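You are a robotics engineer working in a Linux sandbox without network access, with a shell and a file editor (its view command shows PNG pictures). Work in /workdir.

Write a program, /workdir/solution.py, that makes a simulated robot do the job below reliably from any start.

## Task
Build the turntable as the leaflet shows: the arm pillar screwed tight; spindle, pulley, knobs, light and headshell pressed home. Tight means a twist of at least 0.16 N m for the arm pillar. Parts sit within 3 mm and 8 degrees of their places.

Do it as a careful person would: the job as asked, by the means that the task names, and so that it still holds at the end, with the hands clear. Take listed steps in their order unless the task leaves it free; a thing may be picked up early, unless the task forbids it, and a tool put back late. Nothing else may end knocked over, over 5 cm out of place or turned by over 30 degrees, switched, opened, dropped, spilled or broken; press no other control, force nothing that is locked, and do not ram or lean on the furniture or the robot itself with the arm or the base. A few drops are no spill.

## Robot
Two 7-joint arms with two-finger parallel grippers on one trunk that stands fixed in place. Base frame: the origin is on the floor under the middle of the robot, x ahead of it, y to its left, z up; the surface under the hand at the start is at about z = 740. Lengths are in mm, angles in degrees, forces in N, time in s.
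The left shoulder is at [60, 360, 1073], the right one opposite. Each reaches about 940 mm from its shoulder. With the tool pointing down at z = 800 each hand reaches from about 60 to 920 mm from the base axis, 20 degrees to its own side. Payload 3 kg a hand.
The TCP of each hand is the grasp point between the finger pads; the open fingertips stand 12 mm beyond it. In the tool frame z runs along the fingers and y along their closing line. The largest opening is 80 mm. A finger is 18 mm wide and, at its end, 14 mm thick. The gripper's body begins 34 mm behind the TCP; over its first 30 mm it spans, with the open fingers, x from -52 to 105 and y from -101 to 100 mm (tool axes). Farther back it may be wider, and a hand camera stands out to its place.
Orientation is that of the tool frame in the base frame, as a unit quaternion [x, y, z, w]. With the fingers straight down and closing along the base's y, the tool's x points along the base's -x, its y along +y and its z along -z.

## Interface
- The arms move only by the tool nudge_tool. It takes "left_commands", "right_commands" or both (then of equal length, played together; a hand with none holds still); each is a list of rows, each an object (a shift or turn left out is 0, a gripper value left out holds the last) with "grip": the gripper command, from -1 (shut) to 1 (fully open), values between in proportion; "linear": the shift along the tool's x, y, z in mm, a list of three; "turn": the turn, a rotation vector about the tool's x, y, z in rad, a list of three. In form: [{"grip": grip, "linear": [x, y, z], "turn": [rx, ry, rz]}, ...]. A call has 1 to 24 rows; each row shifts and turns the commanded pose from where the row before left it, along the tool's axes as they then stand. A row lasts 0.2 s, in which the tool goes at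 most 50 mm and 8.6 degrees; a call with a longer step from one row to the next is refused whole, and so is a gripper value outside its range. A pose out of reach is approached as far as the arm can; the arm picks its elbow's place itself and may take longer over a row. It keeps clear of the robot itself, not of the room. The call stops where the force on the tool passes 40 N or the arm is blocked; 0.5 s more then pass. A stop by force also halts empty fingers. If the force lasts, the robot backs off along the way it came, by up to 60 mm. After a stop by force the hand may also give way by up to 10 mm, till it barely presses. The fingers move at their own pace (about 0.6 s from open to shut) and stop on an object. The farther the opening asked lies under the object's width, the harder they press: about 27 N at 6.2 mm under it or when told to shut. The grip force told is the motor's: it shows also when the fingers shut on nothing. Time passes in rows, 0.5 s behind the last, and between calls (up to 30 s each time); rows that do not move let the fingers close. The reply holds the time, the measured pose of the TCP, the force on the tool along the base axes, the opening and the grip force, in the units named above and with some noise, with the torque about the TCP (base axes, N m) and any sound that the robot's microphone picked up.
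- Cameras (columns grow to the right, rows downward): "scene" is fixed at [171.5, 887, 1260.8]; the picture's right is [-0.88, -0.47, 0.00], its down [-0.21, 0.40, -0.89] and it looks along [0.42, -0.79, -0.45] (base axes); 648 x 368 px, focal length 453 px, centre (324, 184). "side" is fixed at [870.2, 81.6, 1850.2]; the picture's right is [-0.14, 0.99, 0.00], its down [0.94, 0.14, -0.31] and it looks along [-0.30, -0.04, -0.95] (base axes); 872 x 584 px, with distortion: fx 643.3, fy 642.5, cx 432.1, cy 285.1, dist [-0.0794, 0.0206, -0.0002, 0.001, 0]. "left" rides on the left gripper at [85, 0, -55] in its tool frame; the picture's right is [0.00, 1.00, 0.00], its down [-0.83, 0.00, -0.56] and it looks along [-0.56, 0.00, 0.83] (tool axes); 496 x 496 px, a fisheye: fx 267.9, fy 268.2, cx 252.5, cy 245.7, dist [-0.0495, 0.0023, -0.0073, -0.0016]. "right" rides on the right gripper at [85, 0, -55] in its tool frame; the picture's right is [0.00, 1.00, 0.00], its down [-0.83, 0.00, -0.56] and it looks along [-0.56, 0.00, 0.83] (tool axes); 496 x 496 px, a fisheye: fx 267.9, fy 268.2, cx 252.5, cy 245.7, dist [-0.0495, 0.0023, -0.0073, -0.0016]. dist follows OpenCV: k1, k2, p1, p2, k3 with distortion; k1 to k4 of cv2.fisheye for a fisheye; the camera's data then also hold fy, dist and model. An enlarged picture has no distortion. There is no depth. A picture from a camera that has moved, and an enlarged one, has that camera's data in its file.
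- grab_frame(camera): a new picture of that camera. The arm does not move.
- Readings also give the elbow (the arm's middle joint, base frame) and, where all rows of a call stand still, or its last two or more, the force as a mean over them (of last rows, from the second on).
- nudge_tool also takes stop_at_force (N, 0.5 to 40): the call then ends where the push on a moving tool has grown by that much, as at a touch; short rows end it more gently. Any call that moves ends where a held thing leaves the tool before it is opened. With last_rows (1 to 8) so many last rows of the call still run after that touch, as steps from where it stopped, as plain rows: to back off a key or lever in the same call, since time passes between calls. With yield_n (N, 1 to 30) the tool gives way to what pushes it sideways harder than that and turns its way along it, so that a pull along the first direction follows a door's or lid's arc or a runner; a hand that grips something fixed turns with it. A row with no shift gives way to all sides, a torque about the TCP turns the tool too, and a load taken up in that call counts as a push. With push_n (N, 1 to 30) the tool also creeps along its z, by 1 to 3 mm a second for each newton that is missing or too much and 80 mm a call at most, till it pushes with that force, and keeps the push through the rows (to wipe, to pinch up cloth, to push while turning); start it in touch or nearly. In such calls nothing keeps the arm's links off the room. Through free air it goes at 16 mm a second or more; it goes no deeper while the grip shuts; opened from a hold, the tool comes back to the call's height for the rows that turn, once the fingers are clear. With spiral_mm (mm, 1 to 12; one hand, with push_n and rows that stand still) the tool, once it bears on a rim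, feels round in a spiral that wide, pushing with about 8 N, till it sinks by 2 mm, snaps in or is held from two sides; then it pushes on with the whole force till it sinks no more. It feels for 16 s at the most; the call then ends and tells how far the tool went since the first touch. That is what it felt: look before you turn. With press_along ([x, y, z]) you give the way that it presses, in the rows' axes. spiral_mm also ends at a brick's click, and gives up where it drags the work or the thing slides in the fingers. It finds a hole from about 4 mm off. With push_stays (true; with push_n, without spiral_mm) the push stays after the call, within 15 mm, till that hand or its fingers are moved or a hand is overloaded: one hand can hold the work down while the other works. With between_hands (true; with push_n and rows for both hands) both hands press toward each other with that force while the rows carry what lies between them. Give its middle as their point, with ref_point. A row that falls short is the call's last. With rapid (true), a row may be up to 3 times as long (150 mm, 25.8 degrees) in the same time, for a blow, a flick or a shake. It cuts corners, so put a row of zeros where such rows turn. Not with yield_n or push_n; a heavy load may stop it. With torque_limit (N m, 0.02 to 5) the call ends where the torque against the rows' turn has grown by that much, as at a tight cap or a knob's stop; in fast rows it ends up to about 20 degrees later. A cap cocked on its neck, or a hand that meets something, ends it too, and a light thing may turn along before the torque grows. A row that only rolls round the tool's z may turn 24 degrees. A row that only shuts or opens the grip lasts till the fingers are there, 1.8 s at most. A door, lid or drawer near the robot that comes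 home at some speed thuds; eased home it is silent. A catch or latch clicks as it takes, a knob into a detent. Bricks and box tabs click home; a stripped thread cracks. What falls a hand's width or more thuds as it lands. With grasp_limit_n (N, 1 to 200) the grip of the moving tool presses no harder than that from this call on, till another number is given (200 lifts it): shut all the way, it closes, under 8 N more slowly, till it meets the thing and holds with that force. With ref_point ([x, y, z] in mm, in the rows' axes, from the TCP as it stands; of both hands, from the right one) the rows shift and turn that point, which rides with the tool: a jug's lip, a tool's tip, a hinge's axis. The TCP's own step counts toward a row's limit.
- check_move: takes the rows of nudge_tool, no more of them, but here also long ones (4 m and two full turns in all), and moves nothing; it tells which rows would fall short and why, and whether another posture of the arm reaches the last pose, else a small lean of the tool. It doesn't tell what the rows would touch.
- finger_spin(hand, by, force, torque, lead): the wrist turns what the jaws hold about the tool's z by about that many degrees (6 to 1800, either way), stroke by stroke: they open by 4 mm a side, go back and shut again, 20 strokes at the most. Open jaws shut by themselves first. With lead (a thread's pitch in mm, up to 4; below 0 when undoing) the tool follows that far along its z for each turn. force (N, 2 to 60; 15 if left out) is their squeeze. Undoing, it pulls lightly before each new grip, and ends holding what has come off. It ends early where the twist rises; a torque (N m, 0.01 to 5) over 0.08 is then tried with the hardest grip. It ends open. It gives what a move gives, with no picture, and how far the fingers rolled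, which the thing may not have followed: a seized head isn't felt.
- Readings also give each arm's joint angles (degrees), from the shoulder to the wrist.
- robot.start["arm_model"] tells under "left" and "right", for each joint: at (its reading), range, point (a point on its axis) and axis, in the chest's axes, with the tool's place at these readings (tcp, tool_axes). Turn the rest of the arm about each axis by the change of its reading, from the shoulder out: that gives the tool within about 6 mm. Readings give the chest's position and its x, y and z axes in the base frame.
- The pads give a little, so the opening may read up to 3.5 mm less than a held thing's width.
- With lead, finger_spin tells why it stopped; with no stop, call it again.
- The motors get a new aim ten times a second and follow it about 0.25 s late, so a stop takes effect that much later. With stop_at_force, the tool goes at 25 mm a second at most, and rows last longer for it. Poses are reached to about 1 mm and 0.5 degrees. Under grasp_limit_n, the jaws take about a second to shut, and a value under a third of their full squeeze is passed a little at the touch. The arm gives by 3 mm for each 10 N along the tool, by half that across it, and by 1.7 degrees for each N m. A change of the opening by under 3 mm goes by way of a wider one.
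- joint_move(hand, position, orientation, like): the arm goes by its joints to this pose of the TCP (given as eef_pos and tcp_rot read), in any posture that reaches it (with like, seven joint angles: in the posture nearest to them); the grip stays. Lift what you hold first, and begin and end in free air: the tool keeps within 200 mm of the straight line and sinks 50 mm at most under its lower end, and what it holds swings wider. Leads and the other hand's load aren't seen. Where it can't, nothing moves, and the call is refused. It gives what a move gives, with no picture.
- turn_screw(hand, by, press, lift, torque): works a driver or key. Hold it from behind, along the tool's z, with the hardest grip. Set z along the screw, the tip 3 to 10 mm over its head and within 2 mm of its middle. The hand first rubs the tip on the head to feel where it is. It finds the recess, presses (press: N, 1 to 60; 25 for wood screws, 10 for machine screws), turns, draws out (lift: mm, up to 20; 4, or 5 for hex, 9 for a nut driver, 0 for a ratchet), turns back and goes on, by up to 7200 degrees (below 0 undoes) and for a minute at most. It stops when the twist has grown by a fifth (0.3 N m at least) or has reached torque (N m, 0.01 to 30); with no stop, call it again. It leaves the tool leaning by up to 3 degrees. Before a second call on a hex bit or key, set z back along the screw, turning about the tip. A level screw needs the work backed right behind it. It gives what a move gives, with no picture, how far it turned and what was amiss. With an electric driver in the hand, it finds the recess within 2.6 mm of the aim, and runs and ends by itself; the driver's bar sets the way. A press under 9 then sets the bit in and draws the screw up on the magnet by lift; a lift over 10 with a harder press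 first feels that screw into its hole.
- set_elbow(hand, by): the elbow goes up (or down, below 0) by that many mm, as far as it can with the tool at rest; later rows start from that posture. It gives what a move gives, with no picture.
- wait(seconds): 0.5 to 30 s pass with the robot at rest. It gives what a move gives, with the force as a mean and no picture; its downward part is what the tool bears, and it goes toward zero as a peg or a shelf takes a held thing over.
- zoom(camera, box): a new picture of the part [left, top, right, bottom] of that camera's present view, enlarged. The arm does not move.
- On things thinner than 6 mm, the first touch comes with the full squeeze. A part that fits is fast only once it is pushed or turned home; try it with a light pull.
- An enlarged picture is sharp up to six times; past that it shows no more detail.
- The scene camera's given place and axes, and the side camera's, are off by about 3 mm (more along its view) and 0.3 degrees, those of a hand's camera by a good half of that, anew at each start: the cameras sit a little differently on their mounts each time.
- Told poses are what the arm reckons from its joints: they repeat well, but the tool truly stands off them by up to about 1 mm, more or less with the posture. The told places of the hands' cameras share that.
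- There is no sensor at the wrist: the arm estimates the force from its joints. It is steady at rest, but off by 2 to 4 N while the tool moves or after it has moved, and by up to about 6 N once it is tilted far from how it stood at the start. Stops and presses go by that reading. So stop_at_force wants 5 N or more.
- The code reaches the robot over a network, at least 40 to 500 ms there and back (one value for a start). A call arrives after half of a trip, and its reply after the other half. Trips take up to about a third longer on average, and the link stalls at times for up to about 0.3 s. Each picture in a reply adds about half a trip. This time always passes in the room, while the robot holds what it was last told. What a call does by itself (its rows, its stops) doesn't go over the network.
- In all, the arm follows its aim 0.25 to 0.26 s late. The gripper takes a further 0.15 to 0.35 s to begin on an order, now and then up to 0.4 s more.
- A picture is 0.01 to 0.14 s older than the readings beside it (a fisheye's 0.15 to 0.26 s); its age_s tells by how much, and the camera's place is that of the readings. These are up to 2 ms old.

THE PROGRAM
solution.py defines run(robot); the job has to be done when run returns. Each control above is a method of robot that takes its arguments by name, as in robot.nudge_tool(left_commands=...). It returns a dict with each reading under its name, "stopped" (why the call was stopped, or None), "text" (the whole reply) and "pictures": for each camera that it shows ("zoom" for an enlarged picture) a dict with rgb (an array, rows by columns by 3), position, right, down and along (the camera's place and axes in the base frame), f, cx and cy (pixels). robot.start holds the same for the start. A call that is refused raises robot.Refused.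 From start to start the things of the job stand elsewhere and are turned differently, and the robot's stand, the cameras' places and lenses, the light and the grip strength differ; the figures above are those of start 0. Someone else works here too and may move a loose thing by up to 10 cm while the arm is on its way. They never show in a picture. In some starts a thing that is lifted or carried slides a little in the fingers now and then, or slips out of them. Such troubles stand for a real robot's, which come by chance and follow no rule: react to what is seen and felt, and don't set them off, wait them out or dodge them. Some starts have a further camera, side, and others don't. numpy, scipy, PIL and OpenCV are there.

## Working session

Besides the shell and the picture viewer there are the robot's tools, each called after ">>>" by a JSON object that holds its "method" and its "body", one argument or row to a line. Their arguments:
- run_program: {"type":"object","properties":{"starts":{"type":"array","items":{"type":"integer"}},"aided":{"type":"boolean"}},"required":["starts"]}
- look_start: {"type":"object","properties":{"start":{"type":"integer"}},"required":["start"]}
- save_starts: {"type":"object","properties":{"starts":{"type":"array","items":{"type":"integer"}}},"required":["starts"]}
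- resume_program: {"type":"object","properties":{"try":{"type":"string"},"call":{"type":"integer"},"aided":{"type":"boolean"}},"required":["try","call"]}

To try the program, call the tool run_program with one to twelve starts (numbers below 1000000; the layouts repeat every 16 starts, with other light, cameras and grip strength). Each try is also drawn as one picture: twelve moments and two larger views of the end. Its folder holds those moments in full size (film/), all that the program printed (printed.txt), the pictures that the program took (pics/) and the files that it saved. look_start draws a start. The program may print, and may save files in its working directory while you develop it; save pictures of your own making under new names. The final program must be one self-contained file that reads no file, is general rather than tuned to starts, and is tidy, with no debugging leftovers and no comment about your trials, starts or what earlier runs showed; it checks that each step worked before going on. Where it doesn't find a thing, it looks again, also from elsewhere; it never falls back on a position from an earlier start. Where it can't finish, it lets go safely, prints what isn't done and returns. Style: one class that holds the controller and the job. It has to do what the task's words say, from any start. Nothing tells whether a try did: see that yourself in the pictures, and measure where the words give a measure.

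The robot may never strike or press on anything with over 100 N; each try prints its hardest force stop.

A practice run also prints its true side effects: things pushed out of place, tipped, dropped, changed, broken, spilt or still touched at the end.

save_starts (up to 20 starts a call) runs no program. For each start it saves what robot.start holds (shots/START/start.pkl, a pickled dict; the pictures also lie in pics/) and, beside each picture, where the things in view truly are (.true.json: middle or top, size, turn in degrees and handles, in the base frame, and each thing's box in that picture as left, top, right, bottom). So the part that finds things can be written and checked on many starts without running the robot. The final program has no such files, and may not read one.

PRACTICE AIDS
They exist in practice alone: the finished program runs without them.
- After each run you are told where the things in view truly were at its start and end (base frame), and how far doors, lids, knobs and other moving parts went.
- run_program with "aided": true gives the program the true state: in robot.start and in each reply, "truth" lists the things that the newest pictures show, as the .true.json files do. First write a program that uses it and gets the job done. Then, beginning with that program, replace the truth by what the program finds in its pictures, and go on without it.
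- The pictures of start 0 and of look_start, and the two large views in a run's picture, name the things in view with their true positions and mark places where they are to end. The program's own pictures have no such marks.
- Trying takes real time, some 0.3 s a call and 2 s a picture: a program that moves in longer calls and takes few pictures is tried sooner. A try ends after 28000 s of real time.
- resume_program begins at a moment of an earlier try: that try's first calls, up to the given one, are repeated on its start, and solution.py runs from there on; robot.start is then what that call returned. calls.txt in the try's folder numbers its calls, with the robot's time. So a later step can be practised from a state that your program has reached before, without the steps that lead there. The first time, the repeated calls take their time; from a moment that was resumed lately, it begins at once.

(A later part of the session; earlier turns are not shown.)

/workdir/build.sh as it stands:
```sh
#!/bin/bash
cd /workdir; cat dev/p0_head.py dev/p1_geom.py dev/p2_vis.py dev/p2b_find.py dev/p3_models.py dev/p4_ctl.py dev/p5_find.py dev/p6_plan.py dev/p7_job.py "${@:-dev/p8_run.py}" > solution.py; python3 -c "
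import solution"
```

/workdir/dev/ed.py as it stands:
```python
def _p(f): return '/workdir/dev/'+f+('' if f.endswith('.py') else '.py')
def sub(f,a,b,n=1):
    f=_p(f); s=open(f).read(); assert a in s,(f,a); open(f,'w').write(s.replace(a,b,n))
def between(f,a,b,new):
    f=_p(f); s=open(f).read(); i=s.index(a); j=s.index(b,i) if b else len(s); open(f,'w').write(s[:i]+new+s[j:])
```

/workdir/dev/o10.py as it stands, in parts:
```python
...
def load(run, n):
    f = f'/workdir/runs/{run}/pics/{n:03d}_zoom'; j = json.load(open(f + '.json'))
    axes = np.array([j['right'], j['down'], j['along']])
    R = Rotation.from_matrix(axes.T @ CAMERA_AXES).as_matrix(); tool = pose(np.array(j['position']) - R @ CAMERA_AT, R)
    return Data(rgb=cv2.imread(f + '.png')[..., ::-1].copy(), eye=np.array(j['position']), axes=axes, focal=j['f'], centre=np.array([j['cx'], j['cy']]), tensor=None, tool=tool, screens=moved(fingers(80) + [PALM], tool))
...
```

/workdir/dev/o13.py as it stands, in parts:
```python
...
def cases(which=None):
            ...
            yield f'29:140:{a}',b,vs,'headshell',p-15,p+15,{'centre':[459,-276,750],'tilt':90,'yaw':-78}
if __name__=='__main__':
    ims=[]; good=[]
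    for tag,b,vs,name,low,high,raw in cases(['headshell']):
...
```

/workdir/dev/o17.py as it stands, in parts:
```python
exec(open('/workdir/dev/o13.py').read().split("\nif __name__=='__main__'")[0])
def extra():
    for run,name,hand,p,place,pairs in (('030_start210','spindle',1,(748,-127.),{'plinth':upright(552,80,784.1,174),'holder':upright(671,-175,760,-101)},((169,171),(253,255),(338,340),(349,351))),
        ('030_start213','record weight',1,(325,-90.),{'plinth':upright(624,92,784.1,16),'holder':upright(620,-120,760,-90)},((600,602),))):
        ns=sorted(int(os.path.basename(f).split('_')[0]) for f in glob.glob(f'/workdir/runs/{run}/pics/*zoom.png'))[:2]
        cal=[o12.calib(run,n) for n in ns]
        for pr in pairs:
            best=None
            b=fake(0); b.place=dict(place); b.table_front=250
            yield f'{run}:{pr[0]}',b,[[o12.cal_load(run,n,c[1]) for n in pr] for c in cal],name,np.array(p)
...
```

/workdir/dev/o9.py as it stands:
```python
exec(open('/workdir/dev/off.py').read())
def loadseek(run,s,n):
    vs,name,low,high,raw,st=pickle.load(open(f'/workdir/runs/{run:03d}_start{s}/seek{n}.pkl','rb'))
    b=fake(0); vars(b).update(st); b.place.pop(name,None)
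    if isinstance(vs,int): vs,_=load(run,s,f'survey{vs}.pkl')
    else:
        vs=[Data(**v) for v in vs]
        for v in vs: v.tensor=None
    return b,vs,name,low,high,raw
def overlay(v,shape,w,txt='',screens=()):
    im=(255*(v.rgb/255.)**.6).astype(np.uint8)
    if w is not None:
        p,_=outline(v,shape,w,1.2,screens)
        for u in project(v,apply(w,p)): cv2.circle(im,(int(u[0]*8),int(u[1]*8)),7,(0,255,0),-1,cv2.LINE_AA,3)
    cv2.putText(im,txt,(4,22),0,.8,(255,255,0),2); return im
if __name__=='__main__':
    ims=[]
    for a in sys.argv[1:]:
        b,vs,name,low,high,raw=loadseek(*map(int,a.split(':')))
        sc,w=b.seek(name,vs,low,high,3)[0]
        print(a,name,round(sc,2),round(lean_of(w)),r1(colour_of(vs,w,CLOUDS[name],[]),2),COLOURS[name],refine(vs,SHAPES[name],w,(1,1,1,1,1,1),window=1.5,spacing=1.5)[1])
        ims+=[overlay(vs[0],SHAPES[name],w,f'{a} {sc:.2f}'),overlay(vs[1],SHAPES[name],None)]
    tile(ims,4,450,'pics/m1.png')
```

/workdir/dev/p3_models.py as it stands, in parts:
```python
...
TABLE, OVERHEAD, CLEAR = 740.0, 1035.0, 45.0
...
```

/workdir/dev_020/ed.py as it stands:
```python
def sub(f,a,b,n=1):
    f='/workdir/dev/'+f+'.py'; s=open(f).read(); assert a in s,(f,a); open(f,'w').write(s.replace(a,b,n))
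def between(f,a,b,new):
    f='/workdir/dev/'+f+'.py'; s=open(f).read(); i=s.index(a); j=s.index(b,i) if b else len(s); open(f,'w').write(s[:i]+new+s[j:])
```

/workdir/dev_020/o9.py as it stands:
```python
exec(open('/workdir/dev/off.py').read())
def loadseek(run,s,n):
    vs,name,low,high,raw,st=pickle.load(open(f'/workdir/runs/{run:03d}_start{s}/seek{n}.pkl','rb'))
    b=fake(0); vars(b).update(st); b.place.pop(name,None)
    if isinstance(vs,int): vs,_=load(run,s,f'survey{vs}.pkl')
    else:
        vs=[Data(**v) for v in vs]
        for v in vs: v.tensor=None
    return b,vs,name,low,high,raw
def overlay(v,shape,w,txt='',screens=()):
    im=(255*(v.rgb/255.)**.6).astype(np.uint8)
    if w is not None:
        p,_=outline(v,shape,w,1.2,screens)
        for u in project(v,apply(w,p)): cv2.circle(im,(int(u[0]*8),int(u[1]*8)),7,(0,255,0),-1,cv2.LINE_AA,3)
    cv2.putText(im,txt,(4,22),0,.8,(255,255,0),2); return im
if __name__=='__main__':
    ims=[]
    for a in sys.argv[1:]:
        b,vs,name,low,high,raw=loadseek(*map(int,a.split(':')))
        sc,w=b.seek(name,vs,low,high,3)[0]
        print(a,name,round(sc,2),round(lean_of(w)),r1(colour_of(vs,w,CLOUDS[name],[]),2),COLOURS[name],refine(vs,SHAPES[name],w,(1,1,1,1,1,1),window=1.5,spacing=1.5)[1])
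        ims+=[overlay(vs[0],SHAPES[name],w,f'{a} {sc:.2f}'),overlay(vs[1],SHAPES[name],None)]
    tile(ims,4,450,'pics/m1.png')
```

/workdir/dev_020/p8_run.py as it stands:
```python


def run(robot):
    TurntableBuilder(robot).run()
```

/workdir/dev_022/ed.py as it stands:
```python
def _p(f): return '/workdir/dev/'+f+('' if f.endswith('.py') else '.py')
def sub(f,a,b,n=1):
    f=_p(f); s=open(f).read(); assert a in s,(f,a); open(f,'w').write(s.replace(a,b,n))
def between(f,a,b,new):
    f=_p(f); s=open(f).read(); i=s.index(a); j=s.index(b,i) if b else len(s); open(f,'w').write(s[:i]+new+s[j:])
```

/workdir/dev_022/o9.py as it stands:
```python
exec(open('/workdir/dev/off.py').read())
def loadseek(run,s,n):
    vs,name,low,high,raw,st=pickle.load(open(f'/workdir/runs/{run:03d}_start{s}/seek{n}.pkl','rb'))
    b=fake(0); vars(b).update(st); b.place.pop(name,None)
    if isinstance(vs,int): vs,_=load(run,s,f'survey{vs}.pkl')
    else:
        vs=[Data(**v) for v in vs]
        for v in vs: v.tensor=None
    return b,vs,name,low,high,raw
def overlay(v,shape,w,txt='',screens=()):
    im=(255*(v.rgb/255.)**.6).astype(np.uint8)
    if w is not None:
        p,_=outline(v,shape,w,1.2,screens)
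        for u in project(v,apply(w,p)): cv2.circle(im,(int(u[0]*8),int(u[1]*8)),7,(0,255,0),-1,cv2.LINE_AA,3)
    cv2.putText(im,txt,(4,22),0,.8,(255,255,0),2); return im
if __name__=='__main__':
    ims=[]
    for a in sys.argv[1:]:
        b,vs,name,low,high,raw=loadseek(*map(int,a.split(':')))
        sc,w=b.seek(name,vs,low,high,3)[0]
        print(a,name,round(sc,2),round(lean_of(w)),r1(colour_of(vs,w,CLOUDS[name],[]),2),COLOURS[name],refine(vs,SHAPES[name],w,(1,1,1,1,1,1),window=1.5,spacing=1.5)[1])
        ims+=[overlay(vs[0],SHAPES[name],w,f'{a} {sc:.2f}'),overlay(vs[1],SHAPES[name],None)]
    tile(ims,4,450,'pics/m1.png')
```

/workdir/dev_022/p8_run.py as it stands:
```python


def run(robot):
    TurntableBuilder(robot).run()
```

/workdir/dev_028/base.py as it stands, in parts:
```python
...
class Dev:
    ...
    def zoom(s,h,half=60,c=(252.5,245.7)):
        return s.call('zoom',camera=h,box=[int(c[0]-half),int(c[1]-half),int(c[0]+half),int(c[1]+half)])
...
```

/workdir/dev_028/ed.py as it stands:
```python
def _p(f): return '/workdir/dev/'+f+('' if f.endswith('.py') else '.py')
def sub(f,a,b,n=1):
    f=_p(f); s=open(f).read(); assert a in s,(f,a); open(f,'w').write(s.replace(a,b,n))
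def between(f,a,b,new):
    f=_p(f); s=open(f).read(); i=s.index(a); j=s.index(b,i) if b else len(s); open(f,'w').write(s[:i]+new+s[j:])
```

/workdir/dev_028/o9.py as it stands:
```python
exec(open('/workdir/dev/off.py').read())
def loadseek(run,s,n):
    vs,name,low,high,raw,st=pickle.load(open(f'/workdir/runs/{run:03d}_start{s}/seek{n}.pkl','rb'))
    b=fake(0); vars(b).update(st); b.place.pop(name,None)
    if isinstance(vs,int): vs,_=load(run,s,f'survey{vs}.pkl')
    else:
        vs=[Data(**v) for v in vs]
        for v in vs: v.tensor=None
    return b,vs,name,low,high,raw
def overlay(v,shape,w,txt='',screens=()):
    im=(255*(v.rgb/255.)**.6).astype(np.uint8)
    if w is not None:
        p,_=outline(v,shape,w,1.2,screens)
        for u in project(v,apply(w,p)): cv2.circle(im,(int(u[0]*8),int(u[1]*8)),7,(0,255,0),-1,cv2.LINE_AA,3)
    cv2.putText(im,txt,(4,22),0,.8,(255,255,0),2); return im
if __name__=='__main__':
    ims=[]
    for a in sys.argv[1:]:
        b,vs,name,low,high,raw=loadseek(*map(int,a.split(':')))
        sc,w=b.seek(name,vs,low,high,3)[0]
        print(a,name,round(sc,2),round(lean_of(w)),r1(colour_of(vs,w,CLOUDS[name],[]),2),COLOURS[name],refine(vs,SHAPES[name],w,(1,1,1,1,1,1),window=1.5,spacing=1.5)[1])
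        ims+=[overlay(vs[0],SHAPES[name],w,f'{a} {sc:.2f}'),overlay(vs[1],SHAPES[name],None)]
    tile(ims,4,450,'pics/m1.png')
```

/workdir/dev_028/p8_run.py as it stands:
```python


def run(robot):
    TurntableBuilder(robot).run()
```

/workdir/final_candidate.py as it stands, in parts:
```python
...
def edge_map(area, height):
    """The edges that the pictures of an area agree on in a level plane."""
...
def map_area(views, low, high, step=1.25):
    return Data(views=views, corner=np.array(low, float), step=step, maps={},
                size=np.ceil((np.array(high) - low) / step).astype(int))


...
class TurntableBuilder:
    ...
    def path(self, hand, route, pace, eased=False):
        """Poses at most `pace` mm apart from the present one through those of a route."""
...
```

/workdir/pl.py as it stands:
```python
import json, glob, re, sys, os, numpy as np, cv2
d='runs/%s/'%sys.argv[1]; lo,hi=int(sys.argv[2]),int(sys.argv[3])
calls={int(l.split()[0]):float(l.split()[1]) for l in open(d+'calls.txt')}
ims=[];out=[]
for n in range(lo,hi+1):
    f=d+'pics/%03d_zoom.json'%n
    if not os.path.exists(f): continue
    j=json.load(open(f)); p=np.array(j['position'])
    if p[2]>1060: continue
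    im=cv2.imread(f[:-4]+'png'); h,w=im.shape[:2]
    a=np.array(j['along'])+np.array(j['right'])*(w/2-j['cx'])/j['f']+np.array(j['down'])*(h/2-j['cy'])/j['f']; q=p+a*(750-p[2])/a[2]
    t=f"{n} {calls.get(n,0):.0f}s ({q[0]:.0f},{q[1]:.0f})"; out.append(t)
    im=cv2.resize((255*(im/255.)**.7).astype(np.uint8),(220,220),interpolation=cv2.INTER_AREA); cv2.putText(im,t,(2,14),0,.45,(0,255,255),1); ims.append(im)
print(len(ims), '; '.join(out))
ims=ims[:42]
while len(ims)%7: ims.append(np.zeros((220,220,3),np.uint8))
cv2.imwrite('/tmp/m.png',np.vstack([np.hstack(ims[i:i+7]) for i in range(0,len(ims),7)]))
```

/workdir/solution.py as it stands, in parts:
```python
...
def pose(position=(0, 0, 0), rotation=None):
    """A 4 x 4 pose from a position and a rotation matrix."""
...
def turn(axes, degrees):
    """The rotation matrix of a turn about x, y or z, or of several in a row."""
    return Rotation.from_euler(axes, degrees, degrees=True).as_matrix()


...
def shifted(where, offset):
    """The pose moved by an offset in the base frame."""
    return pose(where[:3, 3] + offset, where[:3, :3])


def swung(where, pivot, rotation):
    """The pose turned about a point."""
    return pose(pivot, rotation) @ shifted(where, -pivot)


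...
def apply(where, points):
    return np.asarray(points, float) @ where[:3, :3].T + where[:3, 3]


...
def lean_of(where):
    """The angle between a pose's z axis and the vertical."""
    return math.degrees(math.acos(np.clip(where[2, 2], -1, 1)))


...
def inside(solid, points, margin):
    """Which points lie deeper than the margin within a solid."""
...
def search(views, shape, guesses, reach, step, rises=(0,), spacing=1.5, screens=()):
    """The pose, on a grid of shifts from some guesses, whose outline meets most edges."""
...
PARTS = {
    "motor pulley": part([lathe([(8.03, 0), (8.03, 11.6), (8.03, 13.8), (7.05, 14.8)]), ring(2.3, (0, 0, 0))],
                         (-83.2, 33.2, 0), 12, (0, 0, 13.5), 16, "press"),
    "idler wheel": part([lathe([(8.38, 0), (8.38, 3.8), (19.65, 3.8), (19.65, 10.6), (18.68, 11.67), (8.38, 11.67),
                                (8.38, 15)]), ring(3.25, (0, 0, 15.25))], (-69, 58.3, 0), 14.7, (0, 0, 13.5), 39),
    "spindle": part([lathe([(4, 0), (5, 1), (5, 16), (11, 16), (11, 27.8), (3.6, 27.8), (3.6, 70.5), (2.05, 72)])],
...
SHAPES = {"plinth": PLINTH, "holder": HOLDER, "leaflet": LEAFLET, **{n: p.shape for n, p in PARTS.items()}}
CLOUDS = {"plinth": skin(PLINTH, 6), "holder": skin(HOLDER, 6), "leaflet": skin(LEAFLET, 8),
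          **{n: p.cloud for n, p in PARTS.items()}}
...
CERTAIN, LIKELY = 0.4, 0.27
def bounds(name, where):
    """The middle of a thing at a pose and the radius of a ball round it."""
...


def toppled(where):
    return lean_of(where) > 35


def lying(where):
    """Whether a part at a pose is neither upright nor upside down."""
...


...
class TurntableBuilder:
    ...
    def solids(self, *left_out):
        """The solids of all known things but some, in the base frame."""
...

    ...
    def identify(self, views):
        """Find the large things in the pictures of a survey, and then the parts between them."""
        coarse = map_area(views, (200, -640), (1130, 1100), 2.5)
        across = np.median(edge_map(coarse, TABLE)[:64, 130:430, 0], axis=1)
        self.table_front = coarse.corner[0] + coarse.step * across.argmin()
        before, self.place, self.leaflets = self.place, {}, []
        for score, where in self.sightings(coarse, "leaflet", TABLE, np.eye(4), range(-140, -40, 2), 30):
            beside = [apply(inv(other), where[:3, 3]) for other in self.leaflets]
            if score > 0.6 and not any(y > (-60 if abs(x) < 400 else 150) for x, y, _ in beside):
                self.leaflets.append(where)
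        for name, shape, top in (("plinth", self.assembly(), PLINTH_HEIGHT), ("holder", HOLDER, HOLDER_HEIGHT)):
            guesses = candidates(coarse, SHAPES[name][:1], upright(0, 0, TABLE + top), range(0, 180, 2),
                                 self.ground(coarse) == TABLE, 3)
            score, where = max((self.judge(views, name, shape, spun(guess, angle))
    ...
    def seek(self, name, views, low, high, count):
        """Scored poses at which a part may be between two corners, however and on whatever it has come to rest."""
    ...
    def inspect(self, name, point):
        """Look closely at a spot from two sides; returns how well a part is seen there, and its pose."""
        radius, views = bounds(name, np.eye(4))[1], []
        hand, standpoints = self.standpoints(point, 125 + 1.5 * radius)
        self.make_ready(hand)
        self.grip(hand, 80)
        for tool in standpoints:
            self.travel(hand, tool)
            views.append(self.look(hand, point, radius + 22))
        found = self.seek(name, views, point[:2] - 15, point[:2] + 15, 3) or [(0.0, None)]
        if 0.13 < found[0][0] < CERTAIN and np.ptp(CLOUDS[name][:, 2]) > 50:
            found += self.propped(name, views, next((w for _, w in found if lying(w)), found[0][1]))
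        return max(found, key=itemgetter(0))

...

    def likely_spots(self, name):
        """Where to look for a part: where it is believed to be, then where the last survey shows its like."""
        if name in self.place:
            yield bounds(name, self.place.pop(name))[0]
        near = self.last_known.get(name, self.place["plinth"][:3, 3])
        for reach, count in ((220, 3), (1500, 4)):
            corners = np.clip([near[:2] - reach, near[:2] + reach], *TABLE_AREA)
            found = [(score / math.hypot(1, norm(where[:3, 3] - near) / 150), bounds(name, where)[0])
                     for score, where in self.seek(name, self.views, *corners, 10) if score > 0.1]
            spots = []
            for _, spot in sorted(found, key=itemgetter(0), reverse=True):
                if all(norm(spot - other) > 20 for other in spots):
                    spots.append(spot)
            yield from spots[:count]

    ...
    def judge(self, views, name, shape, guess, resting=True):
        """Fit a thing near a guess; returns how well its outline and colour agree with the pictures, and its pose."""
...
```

View /tmp/m.png

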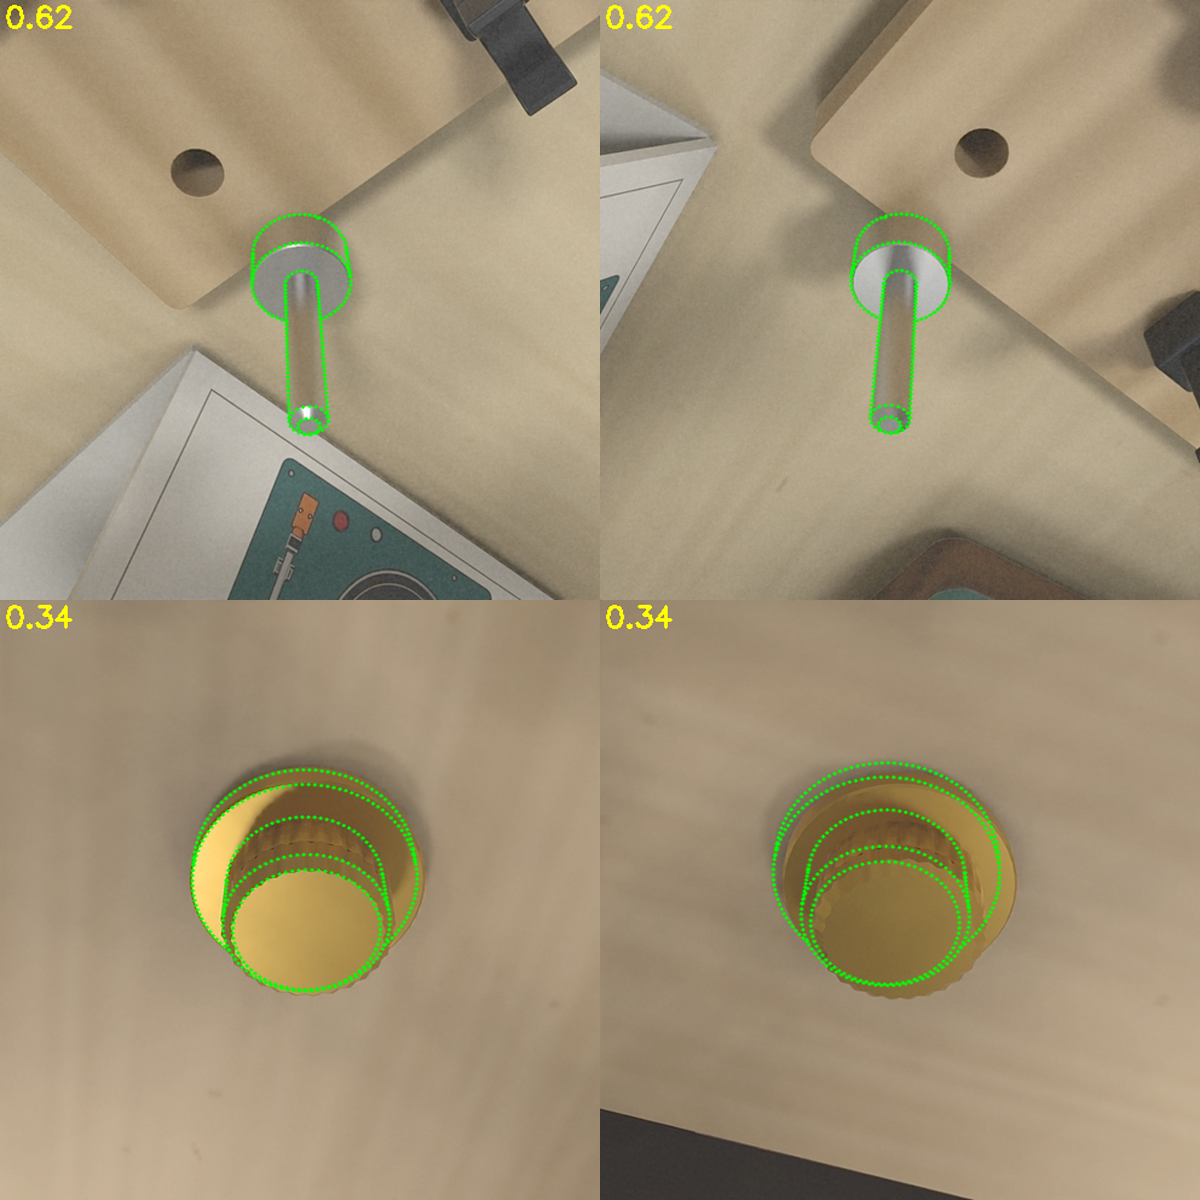

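```bash
cd /workdir && cat > dev/o18.py <<'E'
import sys; ARGS=sys.argv[1:]
exec(open('/workdir/dev/o13.py').read().split("\nif __name__=='__main__'")[0])
def surveys(run):
    ns=sorted(int(os.path.basename(f).split('_')[0]) for f in glob.glob(f'/workdir/runs/{run}/pics/*zoom.png'))
    high=[n for n in ns[2:] if json.load(open(f'/workdir/runs/{run}/pics/{n:03d}_zoom.json'))['position'][2]>1060 and (n+1 in ns or n-1 in ns)]
    groups=[[high[0]]]
    for n in high[1:]:
        if n-groups[-1][-1]>14 or len(groups[-1])==26: groups.append([])
        groups[-1].append(n)
    return [g for g in groups if len(g)>20]
if __name__=='__main__':
  for run in ARGS:
    out=[]
    for g in surveys(run):
        vs=[o12.load(run,n) for n in g]
        coarse=map_area(vs,(200,-640),(1130,1100),2.5)
        across=np.median(edge_map(coarse,TABLE)[:64,130:430,0],axis=1)
        o=np.argsort(across); second=next(i for i in o if abs(i-o[0])>4)
        out.append(f'{200+2.5*o[0]:.0f}:{across[o[0]]:.2f} ({200+2.5*second:.0f}:{across[second]:.2f})')
    print(run,out,flush=True)
E
time python3 dev/o18.py 030_start213 030_start210 029_start140 028_start123 028_start119 028_start125 030_start208 030_start212 029_start147 028_start113
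```

```text
030_start213 ['235:-1.01 (350:-0.09)', '348:-0.11 (275:-0.08)', '235:-1.00 (350:-0.11)']
030_start210 ['232:-0.97 (245:-0.15)', '348:-0.12 (270:-0.07)', '232:-0.97 (245:-0.15)']
029_start140 ['235:-1.00 (248:-0.14)', '350:-0.10 (275:-0.07)', '238:-0.99 (352:-0.09)', '238:-1.00 (225:-0.11)', '350:-0.13 (280:-0.07)', '238:-1.00 (352:-0.10)', '235:-1.00 (248:-0.12)']
028_start123 ['235:-0.97 (248:-0.15)', '348:-0.13 (272:-0.09)', '235:-0.98 (248:-0.12)', '235:-0.97 (248:-0.14)']
028_start119 ['238:-1.02 (225:-0.11)', '350:-0.13 (275:-0.09)', '238:-1.02 (350:-0.16)']
028_start125 ['282:-0.99 (260:-0.10)', '282:-1.00 (295:-0.10)']
030_start208 ['238:-1.00 (225:-0.12)']
030_start212 ['335:-1.01 (258:-0.17)']
029_start147 ['235:-1.02 (348:-0.09)', '348:-0.11 (285:-0.08)']
028_start113 ['235:-1.03 (325:-0.10)', '348:-0.12 (280:-0.11)']
real	0m12.392s
user	0m10.508s
sys	0m0.229s
```

```bash
cd /workdir && rm -rf dev_030 && cp -r dev dev_030 && python3 - <<'E'
exec(open('/workdir/dev/ed.py').read())
sub('p5_find', '''        self.table_front = coarse.corner[0] + coarse.step * across.argmin()
''', '''        if across.min() < -0.5:
            self.table_front = coarse.corner[0] + coarse.step * across.argmin()
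''')
between('p5_find', '''        if 0.13 < found[0][0] < CERTAIN and''', '''    def likely_spots''', '''        if 0.13 < found[0][0] < CERTAIN:
            found += [self.perched(name, views, w) for w in [w for _, w in found if not toppled(w)][:1]]
            if np.ptp(CLOUDS[name][:, 2]) > 50:
                found += self.propped(name, views, next((w for _, w in found if lying(w)), found[0][1]))
        return max(found, key=itemgetter(0))

    def judge_leaning(self, name, views, guess):
        """The score and pose of a part near a guess that rests on no level face; 0 where there is no room for it."""
        score, where = self.judge(views, name, SHAPES[name], guess, resting=False)
        cloud = apply(where, CLOUDS[name])
        room = cloud[:, 2].min() > TABLE - 3 and all(inside(s, cloud, 2.0).mean() < 0.1 for s in self.solids(name))
        return 0.75 * score * room, where

    def perched(self, name, views, guess):
        """The score and pose of an upright part near a guess that is caught on an edge."""
        where = search(views, SHAPES[name], [guess], 7, 1, range(9), screens=self.solids(name))
        return self.judge_leaning(name, views, where)

    def propped(self, name, views, guess):
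        """Scored poses of a long part along the line of a guess, with one end raised on something."""
        middle, screens, found = bounds(name, guess)[0], self.solids(name), []
        heading = math.degrees(math.atan2(guess[1, 2], guess[0, 2]))
        for end, roll, lean in itertools.product((0, 180), (0, 90) if PARTS[name].turns else (0,), range(40, 141, 20)):
            where = pose(middle, turn("z", heading + end) @ turn("y", lean) @ turn("z", roll))
            where = shifted(where, middle - bounds(name, where)[0])
            for step, reach, swing in ((3, 27, 7), (1, 3, 3)):
                guesses = [swung(where, bounds(name, where)[0], turn("zyz", (-heading, dip, heading + yaw)))
                           for yaw, dip in itertools.product((-swing, 0, swing), repeat=2)]
                where = search(views, SHAPES[name], guesses, reach, step, step * np.arange(-4, 5), 3, screens)
            found.append(self.judge_leaning(name, views, where))
        return found

''')
sub('p5_find', '''            found += [self.perched(name, views, w) for w in [w for _, w in found if not toppled(w)][:1]]
''', '''            standing = [where for _, where in found if not toppled(where)]
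            found += [self.perched(name, views, where) for where in standing[:1]]
''')
E
./build.sh; awk 'length>120' solution.py | wc -l; cat > dev/o19.py <<'E'
import sys; K=int(sys.argv[1])
exec(open('/workdir/dev/o17.py').read().split("\nif __name__=='__main__'")[0])
def ev(b,vs,name,low,high):
    found=b.seek(name,vs,low,high,3) or [(0.,None)]; per=None
    if 0.13<found[0][0]<CERTAIN:
        st=[w for _,w in found if not toppled(w)]
        if st: per=b.perched(name,vs,st[0])
    return found[0],per
new=pickle.load(open('/tmp/new.pkl','rb')); t=time.time()
if K==0:
    for tag,b,both,name,p in extra():
        if name=='spindle':
            (s,w),per=ev(b,both[1],name,p-15,p+15); print(tag,round(s,2),round(per[0],2),r1(per[1][:3,3]),round(lean_of(per[1]),1),flush=True)
i=0
for tag,b,vs,name,low,high,raw in cases():
    if tag not in new or not 0.13<new[tag][2]<0.4: continue
    i+=1
    if i%2!=K or time.time()-t>240: continue
    (s,w),per=ev(b,vs,name,low,high)
    print(f'{tag} {name[:9]} {str(new[tag][1])[0]} {s:.2f}/{per[0] if per else 0:.2f}'+('*' if per and per[0]>max(s,.22) else ''),end='; ',flush=True)
E
(python3 dev/o19.py 0 > /tmp/a.txt 2>&1 &); python3 dev/o19.py 1 > /tmp/b.txt 2>&1; sleep 20; cat /tmp/a.txt; echo; cat /tmp/b.txt
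```

```text
0
030_start210:169 0.26 0.46 [746.7, -129.7, 744.3] 3.5
030_start210:253 0.27 0.46 [746.9, -129.7, 744.3] 3.5
030_start210:338 0.22 0.45 [746.8, -129.6, 744.3] 3.3
030_start210:349 0.32 0.48 [747.8, -129.6, 744.1] 3.4
18:0:504 volume kn F 0.14/0.16; 18:0:807 arm rest F 0.29/0.21; 18:0:874 arm rest F 0.17/0.09; 18:0:891 arm rest F 0.14/0.09; 18:3:1029 arm rest F 0.19/0.13; 18:3:1084 arm rest T 0.26/0.00; 18:3:1247 tonearm T 0.33/0.29; 18:3:1519 counterwe F 0.19/0.15; 18:3:1608 counterwe F 0.17/0.00; 18:3:658 arm pilla T 0.30/0.09; 18:3:834 arm rest F 0.20/0.08; 18:3:896 arm rest F 0.14/0.11; 18:3:944 arm rest T 0.19/0.02; 19:12:294 spindle F 0.15/0.06; 19:12:323 spindle F 0.15/0.07; 19:12:439 spindle F 0.15/0.12; 19:12:491 spindle F 0.24/0.12; 19:12:543 spindle F 0.15/0.05; 19:12:570 spindle F 0.15/0.05; 19:12:637 spindle F 0.16/0.05; 21:15:562 headshell F 0.18/0.01; 21:15:696 headshell F 0.17/0.01; 22:10:1007 counterwe F 0.30/0.22; 22:10:1022 counterwe F 0.15/0.11; 22:10:1041 counterwe F 0.15/0.11; 22:10:1128 counterwe F 0.17/0.17; 22:10:1156 counterwe F 0.14/0.12; 22:10:1225 counterwe F 0.27/0.20; 22:10:1242 counterwe T 0.24/0.00; 22:10:1324 counterwe F 0.21/0.26*; 22:10:756 counterwe T 0.38/0.58*; 22:10:784 counterwe F 0.28/0.24; 
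18:0:434 volume kn F 0.14/0.14; 18:0:613 volume kn F 0.15/0.16; 18:0:823 arm rest F 0.18/0.07; 18:0:879 arm rest F 0.22/0.13; 18:3:1009 arm rest T 0.17/0.02; 18:3:1076 arm rest T 0.20/0.04; 18:3:1097 arm rest F 0.20/0.08; 18:3:1509 counterwe F 0.21/0.15; 18:3:1528 counterwe F 0.16/0.13; 18:3:528 arm pilla T 0.24/0.07; 18:3:827 arm rest F 0.19/0.08; 18:3:886 arm rest F 0.24/0.18; 18:3:936 arm rest T 0.25/0.05; 18:3:952 arm rest F 0.14/0.06; 19:12:304 spindle F 0.17/0.06; 19:12:425 spindle F 0.17/0.06; 19:12:444 spindle F 0.26/0.09; 19:12:537 spindle F 0.33/0.08; 19:12:561 spindle F 0.16/0.07; 19:12:627 spindle F 0.22/0.07; 19:9:411 arm rest F 0.19/0.10; 21:15:640 headshell F 0.19/0.01; 22:10:1002 counterwe F 0.28/0.10; 22:10:1012 counterwe F 0.31/0.33*; 22:10:1036 counterwe F 0.15/0.16; 22:10:1109 counterwe F 0.21/0.30*; 22:10:1138 counterwe F 0.18/0.14; 22:10:1208 counterwe F 0.28/0.20; 22:10:1235 counterwe F 0.19/0.15; 22:10:1250 counterwe F 0.17/0.14; 22:10:1334 counterwe F 0.16/0.12; 22:10:775 counterwe F 0.26/0.32*; 22:10:793 counterwe F 0.17/0.13; 22:10:809 counterwe F 0.14/0.07; 22:10:881 counterwe F 0.27/0.20; 22:10:902 counterwe F 0.31/0.22; 22:10:926 counterwe F 0.17/0.10; 26:22:300 pitch kno N 0.31/0.24; 26:22:348 pitch kno N 0.32/0.14; 
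```

```bash
cd /workdir && ./build.sh && cp solution.py final_031.py && diff final_030.py solution.py; python3 -m pyflakes solution.py 2>/dev/null
```

```text
955c955,956
<         self.table_front = coarse.corner[0] + coarse.step * across.argmin()
---
>         if across.min() < -0.5:
>             self.table_front = coarse.corner[0] + coarse.step * across.argmin()
1040,1041c1041,1045
<         if 0.13 < found[0][0] < CERTAIN and np.ptp(CLOUDS[name][:, 2]) > 50:
<             found += self.propped(name, views, next((w for _, w in found if lying(w)), found[0][1]))
---
>         if 0.13 < found[0][0] < CERTAIN:
>             standing = [where for _, where in found if not toppled(where)]
>             found += [self.perched(name, views, where) for where in standing[:1]]
>             if np.ptp(CLOUDS[name][:, 2]) > 50:
>                 found += self.propped(name, views, next((w for _, w in found if lying(w)), found[0][1]))
1043a1048,1059
>     def judge_leaning(self, name, views, guess):
>         """The score and pose of a part near a guess that rests on no level face; 0 where there is no room for it."""
>         score, where = self.judge(views, name, SHAPES[name], guess, resting=False)
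>         cloud = apply(where, CLOUDS[name])
>         room = cloud[:, 2].min() > TABLE - 3 and all(inside(s, cloud, 2.0).mean() < 0.1 for s in self.solids(name))
>         return 0.75 * score * room, where
> 
>     def perched(self, name, views, guess):
>         """The score and pose of an upright part near a guess that is caught on an edge."""
>         where = search(views, SHAPES[name], [guess], 7, 1, range(9), screens=self.solids(name))
>         return self.judge_leaning(name, views, where)
> 
1055,1058c1071
<             score, where = self.judge(views, name, SHAPES[name], where, resting=False)
<             cloud = apply(where, CLOUDS[name])
<             if cloud[:, 2].min() > TABLE - 3 and all(inside(solid, cloud, 2.0).mean() < 0.1 for solid in screens):
<                 found.append((0.75 * score, where))
---
>             found.append(self.judge_leaning(name, views, where))
```

>>> {"method": "run_program", "body": {
  "starts": [322,325,329,330,335],
  "aided": false
}}

```text
start 322: the program ran to its end; ended at 1151 s after 729 calls; force stops 0; side effects: none; picture: runs/031_start322/film.png
truly, at the start (base frame, mm): turntable plinth middle [552.0, 80.0, 769.0], turned 174.0 degrees; idler wheel middle [750.0, 322.0, 747.0], turned -86.0 degrees; platter middle [624.0, 304.0, 760.0], turned 174.0 degrees; record weight middle [849.0, -266.0, 751.0], turned -128.0 degrees; arm rest middle [677.0, -146.0, 781.0], turned -101.0 degrees; tonearm middle [674.0, -206.0, 773.0], turned -101.0 degrees; counterweight middle [602.0, -280.0, 751.0], turned -94.0 degrees; spindle middle [747.0, -127.0, 780.0], turned 179.0 degrees; motor pulley middle [807.0, 354.0, 748.0], turned 46.0 degrees; arm pillar middle [430.0, -319.0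, 766.0], turned 38.0 degrees; headshell middle [636.0, -332.0, 750.0], turned -88.0 degrees; stylus light middle [431.0, -219.0, 765.0], turned 65.0 degrees; volume knob middle [612.0, 461.0, 749.0], turned 26.0 degrees; pitch knob middle [673.0, 477.0, 749.0], turned 82.0 degrees; turntable parts holder middle [671.0, -175.0, 757.0], turned -101.0 degrees
truly, at the end (base frame, mm): turntable plinth middle [552.0, 79.0, 769.0], turned 174.0 degrees; idler wheel middle [615.0, 14.0, 792.0], turned -175.0 degrees; platter middle [590.0, 67.0, 807.0], turned 158.0 degrees; record weight middle [591.0, 68.0, 838.0], turned -81.0 degrees; arm rest middle [453.0, 106.0, 805.0], turned -5.0 degrees; tonearm middle [449.0, 62.0, 831.0], turned 176.0 degrees; counterweight middle [445.0, 3.0, 832.0], turned -5.0 degrees; spindle middle [591.0, 67.0, 804.0], turned -167.0 degrees; motor pulley middle [631.0, 38.0, 792.0], turned -20.0 degrees; arm pillar middle [447.0, 31.0, 810.0], turned 80.0 degrees; headshell middle [455.0, 151.0, 827.0], turned 176.0 degrees; stylus light middle [540.0, 170.0, 799.0], turned 104.0 degrees; volume knob middle [679.0, 146.0, 793.0], turned 24.0 degrees; pitch knob middle [498.0, 166.0, 793.0], turned 81.0 degrees; yellow filter middle [535.0, 555.0, 748.0], turned -90.0 degrees; red filter middle [565.0, 620.0, 748.0], turned -90.0 degrees
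Setback: the record weight is not where it was.
The turntable is built.

start 325: the program ran to its end; ended at 1084 s after 668 calls; force stops 0; side effects: none; picture: runs/031_start325/film.png
truly, at the start (base frame, mm): turntable plinth middle [624.0, 92.0, 769.0], turned 16.0 degrees; idler wheel middle [904.0, 460.0, 747.0], turned 38.0 degrees; platter middle [602.0, 433.0, 760.0], turned -116.0 degrees; record weight middle [325.0, -90.0, 751.0], turned -121.0 degrees; arm rest middle [620.0, -90.0, 781.0], turned -90.0 degrees; tonearm middle [630.0, -150.0, 773.0], turned -90.0 degrees; counterweight middle [617.0, -216.0, 751.0], turned -115.0 degrees; spindle middle [346.0, -222.0, 776.0], turned 94.0 degrees; motor pulley middle [679.0, 260.0, 748.0], turned 50.0 degrees; arm pillar middle [805.0, -261.0, 766.0], turned 107.0 degrees; headshell middle [466.0, -151.0, 750.0], turned -108.0 degrees; stylus light middle [797.0, -188.0, 765.0], turned 31.0 degrees; volume knob middle [831.0, 377.0, 749.0], turned -35.0 degrees; pitch knob middle [771.0, 453.0, 749.0], turned -42.0 degrees; turntable parts holder middle [620.0, -120.0, 757.0], turned -90.0 degrees
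truly, at the end (base frame, mm): turntable plinth middle [623.0, 92.0, 769.0], turned 16.0 degrees; idler wheel middle [541.0, 129.0, 792.0], turned -27.0 degrees; platter middle [583.0, 89.0, 807.0], turned -148.0 degrees; record weight middle [583.0, 89.0, 838.0], turned -89.0 degrees; arm rest middle [724.0, 103.0, 805.0], turned -164.0 degrees; tonearm middle [712.0, 145.0, 831.0], turned 16.0 degrees; counterweight middle [697.0, 202.0, 832.0], turned -164.0 degrees; spindle middle [583.0, 89.0, 804.0], turned 134.0 degrees; motor pulley middle [534.0, 101.0, 792.0], turned 58.0 degrees; arm pillar middle [704.0, 175.0, 810.0], turned 163.0 degrees; headshell middle [737.0, 58.0, 828.0], turned 15.0 degrees; stylus light middle [667.0, 12.0, 799.0], turned 54.0 degrees; volume knob middle [529.0, -17.0, 793.0], turned -59.0 degrees; pitch knob middle [705.0, 31.0, 793.0], turned -174.0 degrees; yellow filter middle [535.0, 605.0, 748.0], turned -90.0 degrees; red filter middle [565.0, 670.0, 748.0], turned -90.0 degrees
The turntable is built.

start 329: the program ran to its end; ended at 985 s after 661 calls; force stops 0; side effects: none; picture: runs/031_start329/film.png
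truly, at the start (base frame, mm): turntable plinth middle [655.0, 87.0, 769.0], turned -82.0 degrees; idler wheel middle [739.0, 432.0, 747.0], turned -176.0 degrees; platter middle [545.0, 392.0, 760.0], turned -117.0 degrees; record weight middle [932.0, -210.0, 751.0], turned -51.0 degrees; arm rest middle [536.0, -117.0, 781.0], turned -87.0 degrees; tonearm middle [549.0, -176.0, 773.0], turned -87.0 degrees; counterweight middle [705.0, -235.0, 751.0], turned -68.0 degrees; spindle middle [436.0, 80.0, 776.0], turned 74.0 degrees; motor pulley middle [694.0, 272.0, 748.0], turned -24.0 degrees; arm pillar middle [747.0, -308.0, 766.0], turned -72.0 degrees; headshell middle [575.0, -244.0, 750.0], turned -108.0 degrees; stylus light middle [512.0, -278.0, 765.0], turned 2.0 degrees; volume knob middle [683.0, 384.0, 749.0], turned 161.0 degrees; pitch knob middle [751.0, 334.0, 749.0], turned 66.0 degrees; turntable parts holder middle [537.0, -147.0, 757.0], turned -87.0 degrees; leaflet middle [904.0, 68.0, 873.0], turned -92.0 degrees
truly, at the end (base frame, mm): turntable plinth middle [654.0, 87.0, 769.0], turned -82.0 degrees; idler wheel middle [702.0, 164.0, 792.0], turned 160.0 degrees; platter middle [657.0, 128.0, 807.0], turned -143.0 degrees; record weight middle [656.0, 128.0, 838.0], turned -137.0 degrees; arm rest middle [652.0, -14.0, 805.0], turned -82.0 degrees; tonearm middle [696.0, -8.0, 831.0], turned -81.0 degrees; counterweight middle [755.0, 1.0, 832.0], turned -81.0 degrees; spindle middle [656.0, 128.0, 804.0], turned 86.0 degrees; motor pulley middle [675.0, 174.0, 792.0], turned 22.0 degrees; arm pillar middle [726.0, -3.0, 810.0], turned -47.0 degrees; headshell middle [608.0, -21.0, 828.0], turned -82.0 degrees; stylus light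 middle [569.0, 54.0, 799.0], turned 23.0 degrees; volume knob middle [559.0, 194.0, 793.0], turned 144.0 degrees; pitch knob middle [583.0, 14.0, 793.0], turned 55.0 degrees; yellow filter middle [535.0, 555.0, 748.0], turned -90.0 degrees; red filter middle [565.0, 620.0, 748.0], turned -90.0 degrees
The turntable is built.

start 330: the program ran to its end; ended at 1082 s after 647 calls; force stops 0; side effects: none; picture: runs/031_start330/film.png
truly, at the start (base frame, mm): turntable plinth middle [614.0, 89.0, 769.0], turned 175.0 degrees; idler wheel middle [815.0, 157.0, 747.0], turned -28.0 degrees; platter middle [499.0, 334.0, 760.0], turned 63.0 degrees; record weight middle [462.0, -176.0, 751.0], turned -88.0 degrees; arm rest middle [683.0, -106.0, 781.0], turned -93.0 degrees; tonearm middle [689.0, -166.0, 773.0], turned -93.0 degrees; counterweight middle [597.0, -267.0, 751.0], turned -102.0 degrees; spindle middle [836.0, -163.0, 776.0], turned -132.0 degrees; motor pulley middle [600.0, 495.0, 748.0], turned 168.0 degrees; arm pillar middle [536.0, -183.0, 766.0], turned 116.0 degrees; headshell middle [666.0, -231.0, 750.0], turned -76.0 degrees; stylus light middle [684.0, -283.0, 765.0], turned -50.0 degrees; volume knob middle [687.0, 244.0, 749.0], turned 108.0 degrees; pitch knob middle [756.0, 266.0, 749.0], turned 56.0 degrees; turntable parts holder middle [681.0, -136.0, 757.0], turned -93.0 degrees
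truly, at the end (base frame, mm): turntable plinth middle [613.0, 88.0, 769.0], turned 175.0 degrees; idler wheel middle [677.0, 24.0, 792.0], turned -149.0 degrees; platter middle [653.0, 77.0, 807.0], turned 38.0 degrees; record weight middle [653.0, 77.0, 838.0], turned -73.0 degrees; arm rest middle [516.0, 114.0, 805.0], turned -5.0 degrees; tonearm middle [512.0, 70.0, 831.0], turned 175.0 degrees; counterweight middle [506.0, 11.0, 832.0], turned -6.0 degrees; spindle middle [653.0, 77.0, 804.0], turned -92.0 degrees; motor pulley middle [694.0, 48.0, 792.0], turned 80.0 degrees; arm pillar middle [509.0, 39.0, 810.0], turned 144.0 degrees; headshell middle [521.0, 158.0, 828.0], turned 175.0 degrees; stylus light middle [601.0, 179.0, 799.0], turned -12.0 degrees; volume knob middle [740.0, 157.0, 793.0], turned 180.0 degrees; pitch knob middle [559.0, 175.0, 793.0], turned 136.0 degrees; yellow filter middle [585.0, 605.0, 748.0], turned -90.0 degrees; red filter middle [615.0, 670.0, 748.0], turned -90.0 degrees
The turntable is built.

start 335: the program ran to its end; ended at 902 s after 469 calls; force stops 0; side effects: none; picture: runs/031_start335/film.png
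truly, at the start (base frame, mm): turntable plinth middle [620.0, 10.0, 769.0], turned -90.0 degrees; idler wheel middle [658.0, 197.0, 747.0], turned -150.0 degrees; platter middle [566.0, 330.0, 760.0], turned -90.0 degrees; record weight middle [861.0, -268.0, 751.0], turned -86.0 degrees; arm rest middle [664.0, -206.0, 781.0], turned -92.0 degrees; tonearm middle [672.0, -266.0, 773.0], turned -92.0 degrees; counterweight middle [699.0, -368.0, 751.0], turned -89.0 degrees; spindle middle [465.0, -190.0, 776.0], turned 75.0 degrees; motor pulley middle [713.0, 393.0, 748.0], turned -125.0 degrees; arm pillar middle [447.0, -360.0, 766.0], turned -145.0 degrees; headshell middle [462.0, -277.0, 750.0], turned -122.0 degrees; stylus light middle [407.0, -37.0, 765.0], turned 40.0 degrees; volume knob middle [760.0, 89.0, 749.0], turned -148.0 degrees; pitch knob middle [739.0, 218.0, 749.0], turned 112.0 degrees; turntable parts holder middle [663.0, -236.0, 757.0], turned -92.0 degrees
truly, at the end (base frame, mm): turntable plinth middle [620.0, 10.0, 769.0], turned -90.0 degrees; idler wheel middle [377.0, 120.0, 760.0], turned 122.0 degrees; platter middle [566.0, 330.0, 760.0], turned -90.0 degrees; record weight middle [861.0, -268.0, 751.0], turned -86.0 degrees; arm rest middle [664.0, -206.0, 781.0], turned -92.0 degrees; tonearm middle [672.0, -266.0, 773.0], turned -92.0 degrees; counterweight middle [699.0, -368.0, 751.0], turned -89.0 degrees; spindle middle [465.0, -190.0, 776.0], turned 75.0 degrees; motor pulley middle [653.0, 94.0, 792.0], turned -159.0 degrees; arm pillar middle [447.0, -360.0, 766.0], turned -145.0 degrees; headshell middle [462.0, -277.0, 750.0], turned -122.0 degrees; stylus light middle [407.0, -37.0, 765.0], turned 40.0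 degrees; volume knob middle [760.0, 89.0, 749.0], turned -148.0 degrees; pitch knob middle [739.0, 218.0, 749.0], turned 112.0 degrees; yellow filter middle [535.0, 505.0, 748.0], turned -90.0 degrees; blue filter middle [535.0, 640.0, 748.0], turned -90.0 degrees
Setback: the idler wheel does not sit in its seat.
Setback: the idler wheel is not to be seen.
Setback: the idler wheel is not to be seen.
Setback: the idler wheel is not to be seen.
Setback: the idler wheel is not to be seen.
Setback: the idler wheel is not to be seen.
Not fitted: idler wheel, spindle, stylus light, pitch knob, volume knob, arm pillar, arm rest, platter, record weight, tonearm, headshell, counterweight.
```

```bash
cd /workdir; python3 pl.py 031_start335 100 500
```

```text
29 112 174s (676,67); 116 180s (657,197); 118 183s (658,193); 126 198s (658,183); 128 201s (658,184); 130 204s (695,60); 131 205s (704,49); 132 206s (802,-59); 157 240s (703,51); 183 277s (700,55); 232 401s (694,101); 234 404s (659,95); 242 414s (693,29); 244 418s (725,-52); 253 442s (865,-458); 255 460s (869,-464); 258 469s (368,114); 286 517s (383,113); 288 521s (375,116); 296 532s (695,101); 298 535s (657,95); 306 544s (565,570); 308 547s (566,572); 356 646s (565,568); 358 650s (566,569); 411 752s (564,568); 413 785s (564,569); 460 882s (563,569); 462 887s (564,571)
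```

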